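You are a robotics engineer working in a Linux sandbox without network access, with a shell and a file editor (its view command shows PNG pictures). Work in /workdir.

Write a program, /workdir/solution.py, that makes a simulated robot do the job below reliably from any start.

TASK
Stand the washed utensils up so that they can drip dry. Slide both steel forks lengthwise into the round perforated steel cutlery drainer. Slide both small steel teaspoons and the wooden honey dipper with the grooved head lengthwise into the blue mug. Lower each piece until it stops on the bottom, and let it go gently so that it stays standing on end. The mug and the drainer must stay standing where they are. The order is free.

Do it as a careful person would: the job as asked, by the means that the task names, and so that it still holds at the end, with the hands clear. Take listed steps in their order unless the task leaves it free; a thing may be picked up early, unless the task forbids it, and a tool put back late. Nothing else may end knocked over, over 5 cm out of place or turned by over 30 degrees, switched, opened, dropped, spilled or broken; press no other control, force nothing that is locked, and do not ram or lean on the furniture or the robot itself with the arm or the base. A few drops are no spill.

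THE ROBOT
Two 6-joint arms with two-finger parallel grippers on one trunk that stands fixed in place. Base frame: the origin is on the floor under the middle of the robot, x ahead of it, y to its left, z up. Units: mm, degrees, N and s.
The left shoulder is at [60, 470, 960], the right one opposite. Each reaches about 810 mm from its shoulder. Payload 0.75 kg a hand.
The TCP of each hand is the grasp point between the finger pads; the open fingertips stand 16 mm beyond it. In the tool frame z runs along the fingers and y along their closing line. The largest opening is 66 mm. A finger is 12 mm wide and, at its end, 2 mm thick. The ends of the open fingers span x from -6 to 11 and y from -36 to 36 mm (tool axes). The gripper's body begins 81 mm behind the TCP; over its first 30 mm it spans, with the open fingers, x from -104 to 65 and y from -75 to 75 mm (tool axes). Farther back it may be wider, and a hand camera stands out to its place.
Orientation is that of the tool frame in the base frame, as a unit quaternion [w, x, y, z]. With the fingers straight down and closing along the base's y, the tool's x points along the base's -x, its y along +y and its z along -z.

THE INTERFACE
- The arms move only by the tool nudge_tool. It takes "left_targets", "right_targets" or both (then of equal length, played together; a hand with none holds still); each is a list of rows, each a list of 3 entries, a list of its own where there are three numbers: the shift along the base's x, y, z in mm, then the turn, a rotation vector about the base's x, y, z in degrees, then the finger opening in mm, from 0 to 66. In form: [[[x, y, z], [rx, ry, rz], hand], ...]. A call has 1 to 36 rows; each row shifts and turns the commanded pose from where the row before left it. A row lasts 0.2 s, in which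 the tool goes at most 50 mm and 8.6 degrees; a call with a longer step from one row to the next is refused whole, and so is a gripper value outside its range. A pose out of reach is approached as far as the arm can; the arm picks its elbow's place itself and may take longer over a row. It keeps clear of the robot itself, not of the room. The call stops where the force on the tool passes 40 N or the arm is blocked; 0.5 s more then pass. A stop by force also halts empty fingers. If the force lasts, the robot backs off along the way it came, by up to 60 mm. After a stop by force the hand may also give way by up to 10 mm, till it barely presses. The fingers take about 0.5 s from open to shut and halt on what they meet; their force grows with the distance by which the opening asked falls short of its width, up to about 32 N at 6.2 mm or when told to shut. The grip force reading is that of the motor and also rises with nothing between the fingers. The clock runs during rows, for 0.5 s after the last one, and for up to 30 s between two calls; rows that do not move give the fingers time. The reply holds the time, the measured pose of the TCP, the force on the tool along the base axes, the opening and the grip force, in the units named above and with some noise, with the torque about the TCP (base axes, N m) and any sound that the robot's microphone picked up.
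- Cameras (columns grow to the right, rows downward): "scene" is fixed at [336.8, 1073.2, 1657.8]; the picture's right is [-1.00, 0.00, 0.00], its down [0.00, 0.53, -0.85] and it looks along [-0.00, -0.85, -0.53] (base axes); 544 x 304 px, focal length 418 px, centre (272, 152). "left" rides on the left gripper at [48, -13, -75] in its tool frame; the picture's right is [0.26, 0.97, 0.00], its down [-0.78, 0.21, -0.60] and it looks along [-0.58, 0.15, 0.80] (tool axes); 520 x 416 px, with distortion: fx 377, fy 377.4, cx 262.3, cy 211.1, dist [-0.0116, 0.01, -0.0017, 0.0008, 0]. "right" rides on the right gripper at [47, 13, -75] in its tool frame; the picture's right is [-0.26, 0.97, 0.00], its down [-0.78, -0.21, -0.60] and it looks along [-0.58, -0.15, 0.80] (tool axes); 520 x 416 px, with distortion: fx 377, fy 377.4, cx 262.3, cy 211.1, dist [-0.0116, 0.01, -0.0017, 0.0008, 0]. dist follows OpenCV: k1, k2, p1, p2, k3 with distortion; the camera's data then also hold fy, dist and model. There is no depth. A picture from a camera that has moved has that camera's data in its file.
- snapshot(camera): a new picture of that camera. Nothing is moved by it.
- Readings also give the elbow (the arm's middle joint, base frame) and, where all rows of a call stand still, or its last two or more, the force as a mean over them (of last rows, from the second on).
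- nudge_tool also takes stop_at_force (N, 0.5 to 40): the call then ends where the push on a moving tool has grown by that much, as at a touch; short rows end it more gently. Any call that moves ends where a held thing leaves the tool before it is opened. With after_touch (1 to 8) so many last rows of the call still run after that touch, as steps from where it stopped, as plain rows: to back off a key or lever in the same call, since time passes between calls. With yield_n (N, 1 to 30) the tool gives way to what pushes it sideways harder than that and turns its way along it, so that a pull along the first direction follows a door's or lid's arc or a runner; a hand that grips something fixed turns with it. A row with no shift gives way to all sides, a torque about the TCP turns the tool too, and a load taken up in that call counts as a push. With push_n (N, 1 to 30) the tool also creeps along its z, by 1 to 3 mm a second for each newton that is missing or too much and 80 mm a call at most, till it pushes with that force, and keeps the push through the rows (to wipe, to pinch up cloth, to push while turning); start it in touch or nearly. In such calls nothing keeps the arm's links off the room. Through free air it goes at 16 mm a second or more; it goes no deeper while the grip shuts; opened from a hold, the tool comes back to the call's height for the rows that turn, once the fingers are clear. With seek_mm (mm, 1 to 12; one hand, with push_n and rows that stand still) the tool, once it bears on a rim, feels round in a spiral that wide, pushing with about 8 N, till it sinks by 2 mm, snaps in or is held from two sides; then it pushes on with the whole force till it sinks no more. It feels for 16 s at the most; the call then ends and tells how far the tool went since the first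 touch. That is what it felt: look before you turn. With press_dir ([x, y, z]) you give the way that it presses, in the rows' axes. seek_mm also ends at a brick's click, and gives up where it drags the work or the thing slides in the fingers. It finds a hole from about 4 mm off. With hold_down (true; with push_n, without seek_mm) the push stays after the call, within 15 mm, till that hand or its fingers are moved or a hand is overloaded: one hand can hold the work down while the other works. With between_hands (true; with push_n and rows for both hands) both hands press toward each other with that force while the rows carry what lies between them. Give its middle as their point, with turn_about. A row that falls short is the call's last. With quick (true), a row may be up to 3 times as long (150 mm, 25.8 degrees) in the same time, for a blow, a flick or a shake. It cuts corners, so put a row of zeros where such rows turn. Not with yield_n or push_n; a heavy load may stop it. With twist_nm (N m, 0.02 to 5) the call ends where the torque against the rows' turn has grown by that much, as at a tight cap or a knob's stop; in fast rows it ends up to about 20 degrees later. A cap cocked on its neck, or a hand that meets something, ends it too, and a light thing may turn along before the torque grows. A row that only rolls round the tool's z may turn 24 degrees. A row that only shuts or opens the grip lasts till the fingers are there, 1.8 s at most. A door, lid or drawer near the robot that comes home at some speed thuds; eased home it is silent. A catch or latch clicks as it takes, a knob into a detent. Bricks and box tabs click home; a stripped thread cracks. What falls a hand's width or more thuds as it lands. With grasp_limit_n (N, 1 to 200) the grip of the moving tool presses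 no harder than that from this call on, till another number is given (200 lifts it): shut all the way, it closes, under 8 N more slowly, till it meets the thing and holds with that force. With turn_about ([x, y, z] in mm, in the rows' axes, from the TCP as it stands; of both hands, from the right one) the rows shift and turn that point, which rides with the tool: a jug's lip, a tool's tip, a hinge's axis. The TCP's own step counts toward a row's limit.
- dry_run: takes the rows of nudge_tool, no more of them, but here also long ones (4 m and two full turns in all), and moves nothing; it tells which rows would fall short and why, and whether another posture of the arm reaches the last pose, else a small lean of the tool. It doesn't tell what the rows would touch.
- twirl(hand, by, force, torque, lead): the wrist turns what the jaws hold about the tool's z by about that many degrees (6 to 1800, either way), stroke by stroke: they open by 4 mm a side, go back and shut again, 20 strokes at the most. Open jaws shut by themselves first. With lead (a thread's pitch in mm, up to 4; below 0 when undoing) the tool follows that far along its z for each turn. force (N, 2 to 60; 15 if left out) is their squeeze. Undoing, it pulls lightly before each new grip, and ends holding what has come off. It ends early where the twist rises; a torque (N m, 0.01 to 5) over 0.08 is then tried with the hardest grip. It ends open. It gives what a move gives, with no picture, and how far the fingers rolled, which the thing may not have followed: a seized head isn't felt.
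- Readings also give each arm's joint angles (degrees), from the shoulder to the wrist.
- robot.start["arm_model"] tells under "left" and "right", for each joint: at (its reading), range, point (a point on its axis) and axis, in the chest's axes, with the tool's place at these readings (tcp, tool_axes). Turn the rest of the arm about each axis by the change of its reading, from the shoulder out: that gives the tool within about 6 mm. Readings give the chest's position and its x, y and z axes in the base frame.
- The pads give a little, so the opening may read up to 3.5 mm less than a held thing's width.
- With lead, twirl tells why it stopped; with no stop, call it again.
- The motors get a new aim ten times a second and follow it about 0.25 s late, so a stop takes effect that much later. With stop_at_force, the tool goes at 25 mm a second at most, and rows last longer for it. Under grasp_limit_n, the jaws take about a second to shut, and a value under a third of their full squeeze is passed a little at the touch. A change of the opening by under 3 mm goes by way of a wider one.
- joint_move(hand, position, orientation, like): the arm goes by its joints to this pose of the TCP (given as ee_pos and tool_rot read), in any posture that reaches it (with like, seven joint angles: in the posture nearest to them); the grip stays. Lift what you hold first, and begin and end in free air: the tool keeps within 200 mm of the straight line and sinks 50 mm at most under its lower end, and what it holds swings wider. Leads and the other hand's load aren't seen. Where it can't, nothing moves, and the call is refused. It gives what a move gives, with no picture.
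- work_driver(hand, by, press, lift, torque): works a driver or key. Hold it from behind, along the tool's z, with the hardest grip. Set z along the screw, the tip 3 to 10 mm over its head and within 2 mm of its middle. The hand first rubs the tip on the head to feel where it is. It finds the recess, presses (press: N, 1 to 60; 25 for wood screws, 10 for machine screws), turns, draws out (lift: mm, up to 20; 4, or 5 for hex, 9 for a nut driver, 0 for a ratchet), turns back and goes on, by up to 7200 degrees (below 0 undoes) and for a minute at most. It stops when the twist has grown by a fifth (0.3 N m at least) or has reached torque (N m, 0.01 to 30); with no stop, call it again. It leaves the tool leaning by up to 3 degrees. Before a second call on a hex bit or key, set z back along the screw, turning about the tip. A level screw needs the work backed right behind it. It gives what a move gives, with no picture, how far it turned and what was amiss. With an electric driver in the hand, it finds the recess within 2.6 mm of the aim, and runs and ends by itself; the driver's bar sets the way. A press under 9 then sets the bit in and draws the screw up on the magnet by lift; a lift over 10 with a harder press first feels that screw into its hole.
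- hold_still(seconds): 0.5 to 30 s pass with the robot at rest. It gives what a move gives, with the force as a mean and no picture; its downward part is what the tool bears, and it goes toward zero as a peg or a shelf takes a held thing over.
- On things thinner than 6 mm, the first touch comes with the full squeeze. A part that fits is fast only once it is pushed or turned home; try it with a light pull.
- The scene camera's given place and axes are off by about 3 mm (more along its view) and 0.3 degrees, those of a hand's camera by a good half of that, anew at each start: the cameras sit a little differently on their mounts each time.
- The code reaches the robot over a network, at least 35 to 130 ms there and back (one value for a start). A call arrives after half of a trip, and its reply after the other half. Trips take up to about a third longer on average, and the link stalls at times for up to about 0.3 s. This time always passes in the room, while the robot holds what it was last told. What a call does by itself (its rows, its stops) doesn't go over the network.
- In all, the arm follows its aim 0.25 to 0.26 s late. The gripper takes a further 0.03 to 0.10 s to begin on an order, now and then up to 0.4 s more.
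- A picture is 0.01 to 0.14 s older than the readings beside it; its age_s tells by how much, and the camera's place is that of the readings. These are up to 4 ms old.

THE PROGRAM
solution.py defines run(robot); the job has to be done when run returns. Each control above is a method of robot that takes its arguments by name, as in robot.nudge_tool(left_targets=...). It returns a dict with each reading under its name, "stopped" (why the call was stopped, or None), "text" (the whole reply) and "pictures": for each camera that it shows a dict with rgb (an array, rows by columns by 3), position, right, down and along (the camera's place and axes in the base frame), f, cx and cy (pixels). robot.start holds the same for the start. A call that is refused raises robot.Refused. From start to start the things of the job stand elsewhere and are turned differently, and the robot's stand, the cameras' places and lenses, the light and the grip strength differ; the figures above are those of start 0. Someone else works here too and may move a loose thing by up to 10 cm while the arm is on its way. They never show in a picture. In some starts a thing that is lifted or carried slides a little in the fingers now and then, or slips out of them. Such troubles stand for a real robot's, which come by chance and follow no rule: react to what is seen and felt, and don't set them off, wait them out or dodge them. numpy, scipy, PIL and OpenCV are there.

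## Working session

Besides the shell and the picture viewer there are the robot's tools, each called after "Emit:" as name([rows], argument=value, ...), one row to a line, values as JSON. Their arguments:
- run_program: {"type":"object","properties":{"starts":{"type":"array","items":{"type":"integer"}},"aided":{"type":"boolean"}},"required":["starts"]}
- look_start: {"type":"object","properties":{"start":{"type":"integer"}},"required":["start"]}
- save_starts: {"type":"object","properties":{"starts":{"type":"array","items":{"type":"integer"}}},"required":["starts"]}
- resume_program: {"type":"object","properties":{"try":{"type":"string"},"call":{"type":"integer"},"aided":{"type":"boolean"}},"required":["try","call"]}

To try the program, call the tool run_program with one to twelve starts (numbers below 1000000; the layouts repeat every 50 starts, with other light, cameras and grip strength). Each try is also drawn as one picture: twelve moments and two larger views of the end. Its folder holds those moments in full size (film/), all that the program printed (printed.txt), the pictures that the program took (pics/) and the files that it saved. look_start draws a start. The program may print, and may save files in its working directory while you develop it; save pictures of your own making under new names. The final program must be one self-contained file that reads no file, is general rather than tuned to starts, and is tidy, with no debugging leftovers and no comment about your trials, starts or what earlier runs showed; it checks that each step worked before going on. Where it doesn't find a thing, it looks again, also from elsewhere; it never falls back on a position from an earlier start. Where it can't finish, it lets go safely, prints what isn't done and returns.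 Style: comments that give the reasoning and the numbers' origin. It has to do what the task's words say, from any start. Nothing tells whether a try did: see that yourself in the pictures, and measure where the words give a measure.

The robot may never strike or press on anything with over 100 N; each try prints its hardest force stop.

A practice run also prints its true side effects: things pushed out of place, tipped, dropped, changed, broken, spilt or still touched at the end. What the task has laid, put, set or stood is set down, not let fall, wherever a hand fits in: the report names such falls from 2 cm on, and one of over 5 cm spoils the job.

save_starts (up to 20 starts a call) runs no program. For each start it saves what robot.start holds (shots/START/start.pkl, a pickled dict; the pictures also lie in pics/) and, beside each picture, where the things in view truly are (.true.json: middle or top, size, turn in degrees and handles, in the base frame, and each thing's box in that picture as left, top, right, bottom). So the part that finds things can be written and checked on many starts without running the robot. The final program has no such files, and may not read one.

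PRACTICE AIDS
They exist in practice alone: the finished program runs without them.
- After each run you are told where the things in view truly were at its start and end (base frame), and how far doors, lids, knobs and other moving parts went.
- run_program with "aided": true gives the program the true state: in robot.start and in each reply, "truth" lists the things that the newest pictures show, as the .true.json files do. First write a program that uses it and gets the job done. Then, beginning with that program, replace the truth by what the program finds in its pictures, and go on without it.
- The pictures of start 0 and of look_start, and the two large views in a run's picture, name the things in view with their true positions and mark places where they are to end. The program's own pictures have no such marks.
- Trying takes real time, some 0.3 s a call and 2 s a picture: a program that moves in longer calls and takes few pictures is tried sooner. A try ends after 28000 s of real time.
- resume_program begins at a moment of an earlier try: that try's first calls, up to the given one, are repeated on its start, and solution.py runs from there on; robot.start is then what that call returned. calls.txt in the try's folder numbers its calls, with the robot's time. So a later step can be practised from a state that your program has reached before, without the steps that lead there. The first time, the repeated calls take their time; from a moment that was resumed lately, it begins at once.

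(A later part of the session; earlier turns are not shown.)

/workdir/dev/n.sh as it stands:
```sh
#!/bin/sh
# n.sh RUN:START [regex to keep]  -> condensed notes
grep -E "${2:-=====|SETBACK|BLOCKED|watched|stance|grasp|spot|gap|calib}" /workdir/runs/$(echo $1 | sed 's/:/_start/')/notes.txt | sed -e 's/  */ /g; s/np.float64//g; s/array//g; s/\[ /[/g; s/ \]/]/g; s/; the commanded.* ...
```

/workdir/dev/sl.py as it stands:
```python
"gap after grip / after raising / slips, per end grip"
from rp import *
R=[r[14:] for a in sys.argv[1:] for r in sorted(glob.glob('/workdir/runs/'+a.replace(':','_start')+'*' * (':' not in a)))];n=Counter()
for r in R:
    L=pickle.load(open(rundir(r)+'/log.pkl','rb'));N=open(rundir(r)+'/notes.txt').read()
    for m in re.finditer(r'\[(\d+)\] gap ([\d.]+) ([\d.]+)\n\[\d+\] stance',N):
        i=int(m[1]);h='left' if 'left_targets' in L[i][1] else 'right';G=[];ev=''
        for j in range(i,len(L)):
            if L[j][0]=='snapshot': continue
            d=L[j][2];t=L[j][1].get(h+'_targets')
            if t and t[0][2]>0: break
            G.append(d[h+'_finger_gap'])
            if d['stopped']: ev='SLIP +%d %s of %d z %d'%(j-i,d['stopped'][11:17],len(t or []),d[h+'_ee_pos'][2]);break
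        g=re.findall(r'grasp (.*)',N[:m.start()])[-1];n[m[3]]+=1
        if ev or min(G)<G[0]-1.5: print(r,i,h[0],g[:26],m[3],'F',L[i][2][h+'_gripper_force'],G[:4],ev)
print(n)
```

Emit:
run_program(starts=[99,89,62,73,83,97,57,65], aided=true)

```text
start 99: the program ran to its end; ended at 1415 s after 699 calls; force stops 0; side effects: none; picture: runs/027_start99/film.png
truly, at the start (base frame, mm): fork middle [288.0, -305.0, 911.0], turned 91.0 degrees; fork middle [351.0, -236.0, 911.0], turned -82.0 degrees; teaspoon middle [305.0, 97.0, 907.0], turned 150.0 degrees; small spoon middle [359.0, 234.0, 902.0], turned 0.0 degrees; honey dipper middle [419.0, -228.0, 909.0], turned 0.0 degrees; mug middle [311.0, -59.0, 947.0], turned 96.0 degrees; black plate middle [469.0, 21.0, 1168.0], turned -80.0 degrees; drinking glass middle [505.0, -53.0, 1034.0], turned -89.0 degrees; drinking glass middle [541.0, 113.0, 1034.0], turned -10.0 degrees; deep bowl middle [570.0, 38.0, 1158.0], turned -77.0 degrees; drinking glass middle [573.0, -41.0, 1034.0], turned -69.0 degrees; bamboo dish rack middle [601.0, 44.0, 1021.0], turned -80.0 degrees; flowered plate middle [617.0, 47.0, 1183.0], turned -77.0 degrees; cutlery drainer middle [560.0, -179.0, 967.0], turned -72.0 degrees; grey-rimmed plate middle [645.0, 56.0, 1158.0], turned -78.0 degrees; drinking glass middle [642.0, -29.0, 1034.0], turned -51.0 degrees
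truly, at the end (base frame, mm): fork middle [578.0, -175.0, 984.0], turned 139.0 degrees; fork middle [572.0, -222.0, 1000.0], turned 102.0 degrees; teaspoon middle [335.0, -95.0, 975.0], turned 130.0 degrees; small spoon middle [310.0, -87.0, 962.0], turned -35.0 degrees; honey dipper middle [306.0, -49.0, 984.0], turned 146.0 degrees; black plate middle [469.0, 21.0, 1168.0], turned -80.0 degrees; dish cloth middle [567.0, -314.0, 910.0], its own corners [[466.0, -270.0, 903.0], [474.0, -368.0, 912.0], [664.0, -330.0, 919.0], [662.0, -284.0, 903.0]], 39% lying open; mug middle [311.0, -59.0, 947.0], turned 96.0 degrees; cutlery drainer middle [561.0, -178.0, 967.0], turned -72.0 degrees; deep bowl middle [570.0, 38.0, 1158.0], turned -77.0 degrees; tap spout middle [649.0, -656.0, 1189.0], turned to 0.0 degrees (shut -15.0, open 50.0); drinking glass middle [505.0, -53.0, 1034.0], turned -89.0 degrees; flowered plate middle [617.0, 47.0, 1183.0], turned -77.0 degrees; nylon fork middle [650.0, -164.0, 998.0], turned -20.0 degrees
truly, parts that move: tap spout turns from -15 (shut) to 50 (open) degrees: 0 at the start, 0 to 0 on the way, 0 at the end
Setback: the fork is not seen to be held as it was gripped.
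Setback: the right arm was stopped: stopped in row 2 (right hand): the held thing left the tool; the commanded pose is now the measured one.
Setback: the honey dipper is no longer where it was seen.
Setback: the right arm was stopped: stopped in row 4 (right hand): the held thing left the tool; the commanded pose is now the measured one.
Not done: a fork is not standing in the drainer.
A fork was set down in the drainer, but does not show plainly there.

start 89: the program ran to its end; ended at 832 s after 439 calls; force stops 0; side effects: none; picture: runs/027_start89/film.png
truly, at the start (base frame, mm): fork middle [282.0, -308.0, 911.0], turned -84.0 degrees; fork middle [371.0, -287.0, 911.0], turned -98.0 degrees; teaspoon middle [300.0, 85.0, 907.0], turned -100.0 degrees; small spoon middle [359.0, 234.0, 902.0], turned 0.0 degrees; honey dipper middle [419.0, -228.0, 909.0], turned 0.0 degrees; mug middle [284.0, -101.0, 947.0], turned 89.0 degrees; drinking glass middle [505.0, -53.0, 1034.0], turned -89.0 degrees; black plate middle [469.0, 21.0, 1168.0], turned -80.0 degrees; cutlery drainer middle [519.0, -201.0, 967.0], turned -175.0 degrees; dish cloth middle [567.0, -314.0, 910.0], its own corners [[466.0, -270.0, 903.0], [474.0, -368.0, 912.0], [664.0, -330.0, 919.0], [662.0, -284.0, 903.0]], 39% lying open; deep bowl middle [570.0, 38.0, 1158.0], turned -77.0 degrees; nylon fork middle [649.0, -164.0, 998.0], turned -21.0 degrees; flowered plate middle [617.0, 47.0, 1183.0], turned -77.0 degrees; deep nylon spoon middle [687.0, -148.0, 1021.0], turned -61.0 degrees; bamboo dish rack middle [601.0, 44.0, 1021.0], turned -80.0 degrees; utensil pot middle [659.0, -138.0, 963.0], turned -90.0 degrees
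truly, at the end (base frame, mm): fork middle [535.0, -241.0, 999.0], turned 98.0 degrees; fork middle [529.0, -210.0, 984.0], turned 175.0 degrees; teaspoon middle [311.0, -108.0, 976.0], turned -151.0 degrees; small spoon middle [302.0, -138.0, 974.0], turned -3.0 degrees; honey dipper middle [283.0, -90.0, 985.0], turned -27.0 degrees; drinking glass middle [541.0, 113.0, 1034.0], turned -10.0 degrees; black plate middle [469.0, 21.0, 1168.0], turned -80.0 degrees; cutlery drainer middle [519.0, -201.0, 967.0], turned -175.0 degrees; mug middle [284.0, -101.0, 947.0], turned 89.0 degrees; dish cloth middle [567.0, -314.0, 910.0], its own corners [[466.0, -270.0, 903.0], [474.0, -368.0, 912.0], [664.0, -330.0, 919.0], [662.0, -284.0, 903.0]], 39% lying open; deep bowl middle [570.0, 38.0, 1158.0], turned -77.0 degrees; tap spout middle [649.0, -656.0, 1189.0], turned to 0.0 degrees (shut -15.0, open 50.0); drinking glass middle [505.0, -53.0, 1034.0], turned -89.0 degrees; flowered plate middle [617.0, 47.0, 1183.0], turned -77.0 degrees; nylon fork middle [649.0, -164.0, 998.0], turned -21.0 degrees
truly, parts that move: tap spout turns from -15 (shut) to 50 (open) degrees: 0 at the start, 0 to 0 on the way, 0 at the end
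A fork was set down in the drainer, but does not show plainly there.
All five pieces were stood up.

start 62: the program ran to its end; ended at 961 s after 532 calls; force stops 0; side effects: none; picture: runs/027_start62/film.png
truly, at the start (base frame, mm): fork middle [345.0, -280.0, 911.0], turned -90.0 degrees; fork middle [405.0, -280.0, 911.0], turned -90.0 degrees; teaspoon middle [372.0, 106.0, 907.0], turned 17.0 degrees; small spoon middle [409.0, 234.0, 902.0], turned 0.0 degrees; honey dipper middle [469.0, -228.0, 909.0], turned 0.0 degrees; mug middle [349.0, -50.0, 947.0], turned 104.0 degrees; black plate middle [519.0, 21.0, 1168.0], turned -80.0 degrees; drinking glass middle [555.0, -53.0, 1034.0], turned -89.0 degrees; drinking glass middle [591.0, 113.0, 1034.0], turned -10.0 degrees; deep bowl middle [620.0, 38.0, 1158.0], turned -77.0 degrees; drinking glass middle [623.0, -41.0, 1034.0], turned -69.0 degrees; bamboo dish rack middle [651.0, 44.0, 1021.0], turned -80.0 degrees; cutlery drainer middle [610.0, -179.0, 967.0], turned -72.0 degrees; flowered plate middle [667.0, 47.0, 1183.0], turned -77.0 degrees; drinking glass middle [692.0, -28.0, 1034.0], turned -51.0 degrees; grey-rimmed plate middle [695.0, 56.0, 1158.0], turned -78.0 degrees
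truly, at the end (base frame, mm): fork middle [565.0, -186.0, 1000.0], turned 20.0 degrees; fork middle [617.0, -221.0, 999.0], turned 92.0 degrees; teaspoon middle [373.0, -49.0, 975.0], turned -139.0 degrees; mug top [353.0, -67.0, 907.0], turned 104.0 degrees; small spoon middle [368.0, -93.0, 974.0], turned 29.0 degrees; honey dipper middle [332.0, -47.0, 985.0], turned -17.0 degrees; black plate middle [519.0, 21.0, 1168.0], turned -80.0 degrees; mug middle [349.0, -50.0, 947.0], turned 104.0 degrees; dish cloth middle [617.0, -314.0, 910.0], its own corners [[516.0, -270.0, 903.0], [524.0, -367.0, 912.0], [714.0, -330.0, 919.0], [712.0, -284.0, 903.0]], 39% lying open; cutlery drainer middle [610.0, -179.0, 967.0], turned -72.0 degrees
truly, parts that move: pan cupboard door turns from 0 (shut) to 92 (open) degrees: 0 at the start, 0 to 0 on the way, 0 at the end
Setback: the right arm was stopped: stopped in row 17 (right hand): the held thing left the tool; the commanded pose is now the measured one.
Setback: the fork is no longer where it was seen.
A fork was set down in the drainer, but does not show plainly there.
All five pieces were stood up.

start 73: the program ran to its end; ended at 1054 s after 590 calls; force stops 0; side effects: none; picture: runs/027_start73/film.png
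truly, at the start (base frame, mm): fork middle [295.0, -280.0, 911.0], turned -90.0 degrees; fork middle [355.0, -280.0, 911.0], turned -90.0 degrees; teaspoon middle [361.0, 62.0, 907.0], turned -105.0 degrees; small spoon middle [359.0, 234.0, 902.0], turned 0.0 degrees; honey dipper middle [419.0, -228.0, 909.0], turned 0.0 degrees; black plate middle [469.0, 21.0, 1168.0], turned -80.0 degrees; mug middle [332.0, -109.0, 947.0], turned -1.0 degrees; drinking glass middle [505.0, -53.0, 1034.0], turned -89.0 degrees; drinking glass middle [541.0, 113.0, 1034.0], turned -10.0 degrees; deep bowl middle [570.0, 38.0, 1158.0], turned -77.0 degrees; drinking glass middle [573.0, -41.0, 1034.0], turned -69.0 degrees; cutlery drainer middle [532.0, -190.0, 967.0], turned -175.0 degrees; bamboo dish rack middle [601.0, 44.0, 1021.0], turned -80.0 degrees; flowered plate middle [617.0, 47.0, 1183.0], turned -77.0 degrees; dish cloth middle [567.0, -314.0, 910.0], its own corners [[466.0, -270.0, 903.0], [474.0, -368.0, 912.0], [664.0, -330.0, 919.0], [662.0, -284.0, 903.0]], 39% lying open; drinking glass middle [642.0, -29.0, 1034.0], turned -51.0 degrees
truly, at the end (base frame, mm): fork middle [552.0, -230.0, 1000.0], turned 114.0 degrees; fork middle [487.0, -197.0, 1000.0], turned 27.0 degrees; teaspoon middle [339.0, -113.0, 973.0], turned 153.0 degrees; mug top [314.0, -109.0, 907.0], turned -1.0 degrees; small spoon middle [311.0, -136.0, 973.0], turned -11.0 degrees; honey dipper middle [303.0, -82.0, 985.0], turned -3.0 degrees; drinking glass middle [541.0, 113.0, 1034.0], turned -10.0 degrees; mug middle [332.0, -109.0, 947.0], turned -1.0 degrees; black plate middle [469.0, 21.0, 1168.0], turned -80.0 degrees; cutlery drainer middle [532.0, -190.0, 967.0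], turned -175.0 degrees; dish cloth middle [567.0, -314.0, 910.0], its own corners [[466.0, -270.0, 903.0], [474.0, -368.0, 912.0], [664.0, -330.0, 919.0], [662.0, -284.0, 903.0]], 39% lying open; deep bowl middle [570.0, 38.0, 1158.0], turned -77.0 degrees; drinking glass middle [505.0, -53.0, 1034.0], turned -89.0 degrees; tap spout middle [649.0, -656.0, 1189.0], turned to 0.0 degrees (shut -15.0, open 50.0); nylon fork middle [649.0, -164.0, 998.0], turned -21.0 degrees; flowered plate middle [617.0, 47.0, 1183.0], turned -77.0 degrees
truly, parts that move: tap spout turns from -15 (shut) to 50 (open) degrees: 0 at the start, 0 to 0 on the way, 0 at the end
Setback: the fork is no longer where it was seen.
Setback: the teaspoon is no longer where it was seen.
A fork was set down in the drainer, but does not show plainly there.
All five pieces were stood up.

start 83: the program ran to its end; ended at 679 s after 345 calls; force stops 0; side effects: none; picture: runs/027_start83/film.png
truly, at the start (base frame, mm): fork middle [303.0, -300.0, 911.0], turned -95.0 degrees; fork middle [355.0, -280.0, 911.0], turned -90.0 degrees; teaspoon middle [289.0, 145.0, 907.0], turned 98.0 degrees; mug top [326.0, -43.0, 907.0], turned 90.0 degrees; small spoon middle [359.0, 234.0, 902.0], turned 0.0 degrees; honey dipper middle [419.0, -228.0, 909.0], turned 0.0 degrees; mug middle [326.0, -25.0, 947.0], turned 90.0 degrees; black plate middle [469.0, 21.0, 1168.0], turned -80.0 degrees; drinking glass middle [505.0, -53.0, 1034.0], turned -89.0 degrees; drinking glass middle [541.0, 113.0, 1034.0], turned -10.0 degrees; deep bowl middle [570.0, 38.0, 1158.0], turned -77.0 degrees; drinking glass middle [573.0, -41.0, 1034.0], turned -69.0 degrees; bamboo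 dish rack middle [601.0, 44.0, 1021.0], turned -80.0 degrees; cutlery drainer middle [560.0, -179.0, 967.0], turned -72.0 degrees; drinking glass middle [642.0, -28.0, 1034.0], turned -51.0 degrees; dish cloth middle [567.0, -314.0, 910.0], its own corners [[466.0, -270.0, 903.0], [474.0, -367.0, 912.0], [664.0, -330.0, 919.0], [662.0, -284.0, 903.0]], 39% lying open
truly, at the end (base frame, mm): fork middle [571.0, -223.0, 1000.0], turned 99.0 degrees; fork middle [520.0, -197.0, 1000.0], turned 27.0 degrees; teaspoon middle [351.0, -54.0, 975.0], turned 140.0 degrees; small spoon middle [308.0, -62.0, 974.0], turned -8.0 degrees; honey dipper middle [302.0, -27.0, 985.0], turned -88.0 degrees; drinking glass middle [541.0, 113.0, 1034.0], turned -10.0 degrees; black plate middle [469.0, 21.0, 1168.0], turned -80.0 degrees; dish cloth middle [567.0, -314.0, 910.0], its own corners [[466.0, -270.0, 903.0], [474.0, -367.0, 912.0], [664.0, -330.0, 919.0], [662.0, -284.0, 903.0]], 39% lying open; deep bowl middle [570.0, 38.0, 1158.0], turned -77.0 degrees; cutlery drainer middle [560.0, -179.0, 967.0], turned -72.0 degrees; tap spout middle [649.0, -656.0, 1189.0], turned to 0.0 degrees (shut -15.0, open 50.0); drinking glass middle [505.0, -53.0, 1034.0], turned -89.0 degrees; mug middle [326.0, -25.0, 947.0], turned 90.0 degrees
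truly, parts that move: tap spout turns from -15 (shut) to 50 (open) degrees: 0 at the start, 0 to 0 on the way, 0 at the end
All five pieces were stood up.

start 97: the program ran to its end; ended at 909 s after 459 calls; force stops 0; side effects: none; picture: runs/027_start97/film.png
truly, at the start (base frame, mm): fork middle [331.0, -288.0, 912.0], turned -83.0 degrees; fork middle [405.0, -230.0, 911.0], turned -90.0 degrees; teaspoon middle [340.0, 246.0, 907.0], turned 107.0 degrees; small spoon middle [409.0, 284.0, 902.0], turned 0.0 degrees; honey dipper middle [469.0, -178.0, 909.0], turned 0.0 degrees; mug middle [381.0, -34.0, 947.0], turned 124.0 degrees; black plate middle [519.0, 71.0, 1168.0], turned -80.0 degrees; drinking glass middle [555.0, -3.0, 1034.0], turned -89.0 degrees; drinking glass middle [591.0, 163.0, 1034.0], turned -10.0 degrees; cutlery drainer middle [572.0, -140.0, 967.0], turned 89.0 degrees; deep bowl middle [620.0, 88.0, 1158.0], turned -77.0 degrees; drinking glass middle [623.0, 9.0, 1034.0], turned -69.0 degrees; bamboo dish rack middle [651.0, 94.0, 1021.0], turned -80.0 degrees; flowered plate middle [667.0, 97.0, 1183.0], turned -77.0 degrees; dish cloth middle [617.0, -264.0, 910.0], its own corners [[516.0, -220.0, 903.0], [524.0, -317.0, 912.0], [714.0, -280.0, 919.0], [712.0, -234.0, 903.0]], 39% lying open; drinking glass middle [692.0, 22.0, 1034.0], turned -51.0 degrees
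truly, at the end (base frame, mm): fork middle [581.0, -181.0, 999.0], turned 100.0 degrees; fork middle [526.0, -144.0, 1001.0], turned 15.0 degrees; teaspoon middle [399.0, -77.0, 975.0], turned 69.0 degrees; mug top [391.0, -49.0, 907.0], turned 124.0 degrees; small spoon middle [376.0, -71.0, 972.0], turned -30.0 degrees; honey dipper middle [406.0, -68.0, 980.0], turned -81.0 degrees; black plate middle [519.0, 71.0, 1168.0], turned -80.0 degrees; deep bowl middle [620.0, 88.0, 1158.0], turned -77.0 degrees; dish cloth middle [617.0, -264.0, 910.0], its own corners [[516.0, -220.0, 903.0], [524.0, -317.0, 912.0], [714.0, -280.0, 919.0], [712.0, -234.0, 903.0]], 39% lying open; cutlery drainer middle [572.0, -140.0, 967.0], turned 89.0 degrees; mug middle [381.0, -34.0, 947.0], turned 124.0 degrees; tap spout middle [699.0, -606.0, 1189.0], turned to 0.0 degrees (shut -15.0, open 50.0); flowered plate middle [667.0, 97.0, 1183.0], turned -77.0 degrees
truly, parts that move: tap spout turns from -15 (shut) to 50 (open) degrees: 0 at the start, 0 to 0 on the way, 0 at the end
Setback: the fork is no longer where it was seen.
A fork was set down in the drainer, but does not show plainly there.
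A teaspoon was set down in the mug, but does not show plainly there.
All five pieces were stood up.

start 57: the program ran to its end; ended at 1427 s after 766 calls; force stops 0; side effects: teaspoon was dropped, not set down; picture: runs/027_start57/film.png
truly, at the start (base frame, mm): fork middle [345.0, -280.0, 911.0], turned -90.0 degrees; fork middle [399.0, -295.0, 911.0], turned -89.0 degrees; teaspoon middle [335.0, 223.0, 907.0], turned 78.0 degrees; small spoon middle [409.0, 234.0, 902.0], turned 0.0 degrees; honey dipper middle [469.0, -228.0, 909.0], turned 0.0 degrees; mug middle [376.0, -88.0, 947.0], turned -128.0 degrees; black plate middle [519.0, 21.0, 1168.0], turned -80.0 degrees; drinking glass middle [555.0, -53.0, 1034.0], turned -89.0 degrees; drinking glass middle [591.0, 113.0, 1034.0], turned -10.0 degrees; cutlery drainer middle [610.0, -179.0, 967.0], turned -72.0 degrees; dish cloth middle [617.0, -314.0, 910.0], its own corners [[516.0, -270.0, 903.0], [524.0, -367.0, 912.0], [714.0, -330.0, 919.0], [712.0, -284.0, 903.0]], 39% lying open; deep bowl middle [620.0, 38.0, 1158.0], turned -77.0 degrees; drinking glass middle [623.0, -41.0, 1034.0], turned -69.0 degrees; bamboo dish rack middle [651.0, 44.0, 1021.0], turned -80.0 degrees; nylon fork middle [700.0, -164.0, 998.0], turned -21.0 degrees; flowered plate middle [667.0, 47.0, 1183.0], turned -77.0 degrees
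truly, at the end (base frame, mm): fork middle [564.0, -189.0, 1001.0], turned 11.0 degrees; fork middle [621.0, -223.0, 1000.0], turned 87.0 degrees; teaspoon middle [526.0, -11.0, 908.0], turned 80.0 degrees; small spoon middle [387.0, -103.0, 974.0], turned 3.0 degrees; honey dipper middle [415.0, -66.0, 985.0], turned 27.0 degrees; black plate middle [519.0, 21.0, 1168.0], turned -80.0 degrees; mug middle [376.0, -88.0, 947.0], turned -128.0 degrees; dish cloth middle [617.0, -314.0, 910.0], its own corners [[516.0, -270.0, 903.0], [524.0, -367.0, 912.0], [714.0, -330.0, 919.0], [712.0, -284.0, 903.0]], 39% lying open; cutlery drainer middle [610.0, -179.0, 967.0], turned -72.0 degrees
truly, parts that move: pan cupboard door turns from 0 (shut) to 92 (open) degrees: 0 at the start, 0 to 0 on the way, 0 at the end
Setback: the right arm was stopped: stopped in row 22 (right hand): the held thing left the tool; the commanded pose is now the measured one.
Setback: the fingers shut to 0 mm on a handle of 11 mm.
Setback: the left arm was stopped: stopped in row 12 (left hand): the held thing left the tool; the commanded pose is now the measured one.
Setback: the fork has slipped out of the fingers.
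Setback: the fingers shut to 0 mm on a handle of 7 mm.
Setback: the fingers shut to 0 mm on a handle of 11 mm.
Not done: a teaspoon is not standing in the mug.
A fork was set down in the drainer, but does not show plainly there.

start 65: the program ran to its end; ended at 1082 s after 559 calls; force stops 0; side effects: black fork was pushed out of place; picture: runs/027_start65/film.png
truly, at the start (base frame, mm): fork middle [395.0, -230.0, 911.0], turned -90.0 degrees; fork middle [466.0, -233.0, 911.0], turned 83.0 degrees; teaspoon middle [418.0, 91.0, 907.0], turned 104.0 degrees; small spoon middle [459.0, 284.0, 902.0], turned 0.0 degrees; honey dipper middle [519.0, -178.0, 909.0], turned 0.0 degrees; mug middle [425.0, -52.0, 947.0], turned 168.0 degrees; black plate middle [569.0, 71.0, 1168.0], turned -80.0 degrees; drinking glass middle [605.0, -3.0, 1034.0], turned -89.0 degrees; drinking glass middle [641.0, 163.0, 1034.0], turned -10.0 degrees; cutlery drainer middle [660.0, -129.0, 967.0], turned -72.0 degrees; drinking glass middle [673.0, 9.0, 1034.0], turned -69.0 degrees; deep bowl middle [670.0, 88.0, 1158.0], turned -77.0 degrees; dish cloth middle [667.0, -264.0, 910.0], its own corners [[566.0, -220.0, 903.0], [574.0, -318.0, 912.0], [764.0, -280.0, 919.0], [762.0, -234.0, 903.0]], 39% lying open; bamboo dish rack middle [701.0, 94.0, 1021.0], turned -80.0 degrees; flowered plate middle [717.0, 97.0, 1183.0], turned -77.0 degrees
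truly, at the end (base frame, mm): fork middle [694.0, -127.0, 995.0], turned -150.0 degrees; fork middle [616.0, -139.0, 1000.0], turned 23.0 degrees; teaspoon middle [429.0, -52.0, 966.0], turned 38.0 degrees; small spoon middle [448.0, -66.0, 963.0], turned 49.0 degrees; honey dipper middle [468.0, -69.0, 984.0], turned -40.0 degrees; black plate middle [569.0, 71.0, 1168.0], turned -80.0 degrees; drinking glass middle [641.0, 163.0, 1034.0], turned -10.0 degrees; mug middle [425.0, -51.0, 947.0], turned 168.0 degrees
truly, parts that move: tap spout turns from -15 (shut) to 50 (open) degrees: 0 at the start, 0 to 0 on the way, 0 at the end
Setback: the fork is not seen to be held as it was gripped.
A fork was set down in the drainer, but does not show plainly there.
All five pieces were stood up.
```

```bash
cd /workdir/dev; for s in 99 65; do ./n.sh 027:$s '=====|SETBACK|BLOCKED|watched|stance -?1.0|gap|inspected dr' 140 | head -18; python3 ev.py 027_start$s | grep -v "MOVED \(fork\|teasp\|small\|honey\)" | cut -c1-120; done
```

```text
[39] ===== fork right [284.8 -307.4 906.1] 0.45
[45] inspected drainer [557.8 -181.6 1029.5] None []
[59] gap 10.4 10.76
[59] stance -1 0 180 0 9 [-22.3 0. 0.] 29.05 513.56 11.52 42.52 4.36
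[60] stance -1.0 0 180 0 9 [-22.3 0. 0.] 29.05 513.56 11.52 42.52 3.81
[72] watched 2 [4.3 -1.6 0.] 0.22 [-3.2 -0. 12.4]
[72] SETBACK the fork is not seen to be held as it was gripped 10.4
[116] ===== fork right [348.6 -236.8 906.3] 0.44
[123] inspected drainer [558. -181.6 1029.3] None []
[138] gap 6.4 6.15
[166] gap 10.4 10.76
[166] stance -1 0 180 0 9 [-22.3 0. 0.] 29.05 513.56 11.65 42.54 4.36
[167] stance 1.0 84 210 0 9 [8.5 -19. 0.] 26.35 474.91 13.98 27.78 2.42
[179] watched 2 [0.2 0.9 0.] 0.35 [-1. 0. -4.5]
[179] stance 1.0 84 210 0 9 [8.5 -19. 0.] 26.35 474.91 13.03 28.74 2.13
[207] inspected drainer [557.9 -181.9 1029.8] None [('fork', 0.18, ([9.5, -36.6, -36.1]))]
[207] ===== teaspoon left [356.3 233.4 902.] 0.46
[232] gap 8.4 8.7
027_start99
   77 168.3 stopped in row 2 (right hand): the held thing left the tool; the commanded pose is now the measured one
   497 992.7 in hand honey dipper [-53.5   2.7   7.5] -> [-53.2  14.2  22.6] gap 10.8
   538 1100.4 stopped in row 4 (right hand): the held thing left the tool; the commanded pose is now the measured one
[39] ===== fork right [397.6 -223.9 906.4] 0.47
[45] inspected drainer [663.2 -120.2 1032.8] None []
[60] gap 10.0 10.63
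[61] stance 1.0 60 210 0 9 [-0. -20.8 0.] 26.35 482.51 9.36 20.14 4.43
[73] watched 2 [-0.3 1.8 -0.] 0.39 [6.1 -0. -5.8]
[73] stance 1.0 60 240 -16 9 [-1.4 -21.5 0.] 26.11 480.78 5.97 14.94 11.87
[100] inspected drainer [663.5 -120.4 1032.2] None [('fork', 0.25, ([35.8, 3.6, -41.9]))]
[100] ===== fork right [468.6 -227.2 906.] 0.39
[115] gap 10.5 10.76
[116] stance -1.0 12 180 0 9 [-21.8 -4.6 0.] 29.05 14.09 14.22 19.75 1.05
[128] watched 2 [2.2 -1.6 0.] 0.26 [-6.8 16.8 17.7]
[128] SETBACK the fork is not seen to be held as it was gripped 10.5
[181] ===== teaspoon left [455.3 287.8 902.4] 0.46
[201] gap 8.4 8.76
[202] stance 1.0 -84 0 0 15 [0.4 -3.4 0.] 17.02 484.04 6.08 26.95 4.54
[214] watched 2 [-0.2 0.9 0.] 0.37 [-2.9 -0. -5.2]
[214] stance 1.0 -84 0 0 19 [-0.5 4.7 0.] 20.13 484.69 9.0 24.37 5.52
[220] BLOCKED
027_start65
   92 178.4 MOVED nylon fork 12 [ 748. -102.  999.] -76.0 15 hands [125, 674]
   324 620.5 in hand teaspoon [-50.    2.3  10. ] -> [-50.3   1.6  17.2] gap 8.1
   326 623.5 in hand teaspoon [-49.8   1.4  15.4] -> [-49.    1.   12.4] gap 8.1
```

```bash
cd /workdir/dev; ./n.sh 027:57 '=====|SETBACK|BLOCKED|grasp|raising|gap|sink' 140 | head -44; python3 sl.py 025 026 027
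```

```text
[39] ===== fork right [347.1 -283.5 907.5] 0.5
[46] grasp fork 28 -5 0 15.09 2.56
[58] sink [10.8 8.7 6.3 3.4 1.8 -0.4 -0.5 -0.4] [-0.5 -0.5 -0.4] 6.25
[61] gap 10.0 10.63
[61] raising -1 240 -40 1 [49.3 195. -17.8] 382.88
[61] raising 1 -80 -40 1 [-0.4 97.5 -8.9] 90.68
[62] SETBACK the right arm was stopped: stopped in row 22 (right hand): the held thing left the tool 0.0
[101] ===== fork right [401. -298.2 906.9] 0.26
[109] grasp fork 20 0 0 24.03 0.0
[115] sink [19.2 18.9] [2.2 0.2 18.9] 2.2
[120] gap 0.0 10.76
[120] SETBACK the fingers shut to 0 mm on a handle of 11 mm 0.0
[159] ===== teaspoon left [336.6 220.1 907.8] 0.49
[166] grasp teaspoon 14 0 0 49.48 0.0
[178] sink [10.7 8.6 5.2 2.8 1.5 0.3 0.3] [-0.5 -0.3 0.3] 4.57
[181] gap 8.0 8.45
[181] raising -1 -240 40 1 [62.4 -137.3 -7.] 295.0
[181] raising 1 40 0 1 [36.2 -68.6 -3.5] 71.13
[183] SETBACK the left arm was stopped: stopped in row 12 (left hand): the held thing left the tool 0.0
[223] ===== fork right [461.4 -202.6 908.2] 0.24
[231] grasp fork none
[231] grasp fork 98 0 0 27.31 0.0
[241] sink [12.5 9.9 7.5 6.9 6.8 6.6] [2.8 -0.9 6.6] 6.64
[246] gap 6.8 6.15
[247] SETBACK the fork has slipped out of the fingers 0.0
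[286] ===== teaspoon left [409.2 231. 902.7] 0.47
[293] grasp teaspoon 14 -5 0 11.07 2.52
[305] sink [9.8 7.3 4.8 2.8 1.2 0.8 0.7] [1.3 -0.4 0.7] 5.96
[309] gap 8.4 8.7
[309] raising -1 -260 40 1 [-51.3 -70. -1.8] 347.17
[309] raising 1 0 -40 1 [-2.6 -140. -3.7] 32.32
[337] sink [10.3 8.5 6.9 4.4 2.1 2.1 2.1] [-0.7 -0.3 2.1] 6.8
[349] ===== honey dipper right [483.4 -229.2 909.3] 0.41
[357] grasp honey dipper 22 0 8 12.98 1.16
[367] sink [11.3 7.8 6.5 6. 5.9 5.6] [2.8 0.7 5.6] 6.8
[381] gap 0.0 7.4
[381] SETBACK the fingers shut to 0 mm on a handle of 7 mm 0.0
[420] ===== honey dipper right [465.5 -232.8 909.2] 0.41
[427] grasp honey dipper 22 0 0 15.79 0.0
[440] sink [11.8 9.7 7.3 4.6 2.5 -0.4 -1.9 -2. -1.9] [0.5 -0.6 -1.9] 6.28
[443] gap 6.8 7.4
[443] raising -1 none
[443] raising 1 0 40 1 [-6.4 78.8 -4.2] 24.71
[471] sink [11.6 7.2 4.8 4.2 2.7 2.6 2.4] [0.7 -0.9 2.4] 5.82
025_start43 227 l teaspoon 14 -5 0 13.59 1.5 8.7 F 32.6 [8.2, 8.2, 8.2] SLIP +2 row 3  of 20 z 1075
025_start44 257 l teaspoon 14 0 0 39.39 0.0 8.45 F 32.6 [8.1, 0.0] SLIP +1 row 8  of 26 z 933
025_start49 59 r fork 20 0 0 83.9 0.0 10.76 F 21.6 [10.8, 10.6, 10.6, 10.6] SLIP +26 row 2  of 2 z 1071
026_start99 59 r fork 20 0 0 84.95 0.0 10.76 F 30.2 [10.8, 10.4, 10.4, 10.4] SLIP +28 row 2  of 2 z 1065
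027_start57 61 r fork 28 -5 0 15.09 2.56 10.63 F 32.6 [10.0, 0.0] SLIP +1 row 22 of 23 z 1102
027_start57 181 l teaspoon 14 0 0 49.48 0.0 8.45 F 33.1 [8.0, 8.0, 0.0] SLIP +2 row 12 of 18 z 1160
027_start62 57 r fork 20 0 0 29.52 0.0 10.76 F 28.2 [10.6, 0.0] SLIP +1 row 17 of 19 z 1081
027_start99 59 r fork 20 0 0 84.65 0.0 10.76 F 29.9 [10.4, 10.4, 10.4, 10.4] SLIP +18 row 2  of 2 z 925
027_start99 518 r fork 20 0 0 84.8 0.0 10.76 F 30.0 [10.4, 10.4, 10.4, 10.4] SLIP +20 row 4  of 13 z 1163
Counter({'10.76': 46, '8.45': 23, '7.4': 22, '8.7': 21, '10.63': 4, '8.76': 2, '8.17': 1})
```

```bash
cd /workdir; wc -l src/*.py; cat src/00_head.py
```

```text
   30 src/00_head.py
  133 src/10_geometry.py
  236 src/20_views.py
  466 src/30_things.py
  156 src/40_arm.py
  294 src/50_room.py
  442 src/60_job.py
 1757 total
"""Stands two forks in the cutlery drainer, and two teaspoons and a honey dipper in the mug.

1. Both hand cameras sweep the worktop. The same pictures calibrate the arms, whose readings are
   some degrees off, and show the dish rack, the two vessels and the pieces.
2. Each piece is pinched near its handle's end, raised upright and carried head down to its
   vessel, where the other hand's camera measures how it hangs over the rim.
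3. It is lowered till the bottom stops it, leaning so that its handle nearly touches the rim, and
   is let go. A look into the vessel tells whether it stands.

After a setback the hand is emptied safely, the worktop is searched again and the piece gets
another try.

Units are mm, degrees and N, in the base frame unless said otherwise. The sizes of the things and
of the hand are measured in the hand cameras' pictures. Costs only rank choices: each term is
scaled so that 1 is a slight drawback, for a path as much as one more row.
"""

import contextlib
import copy
import itertools
import math
from collections import Counter
from functools import cached_property, partial

import cv2
import numpy as np
from scipy.ndimage import distance_transform_edt, gaussian_filter1d
from scipy.spatial.distance import cdist
from scipy.spatial.transform import Rotation
```

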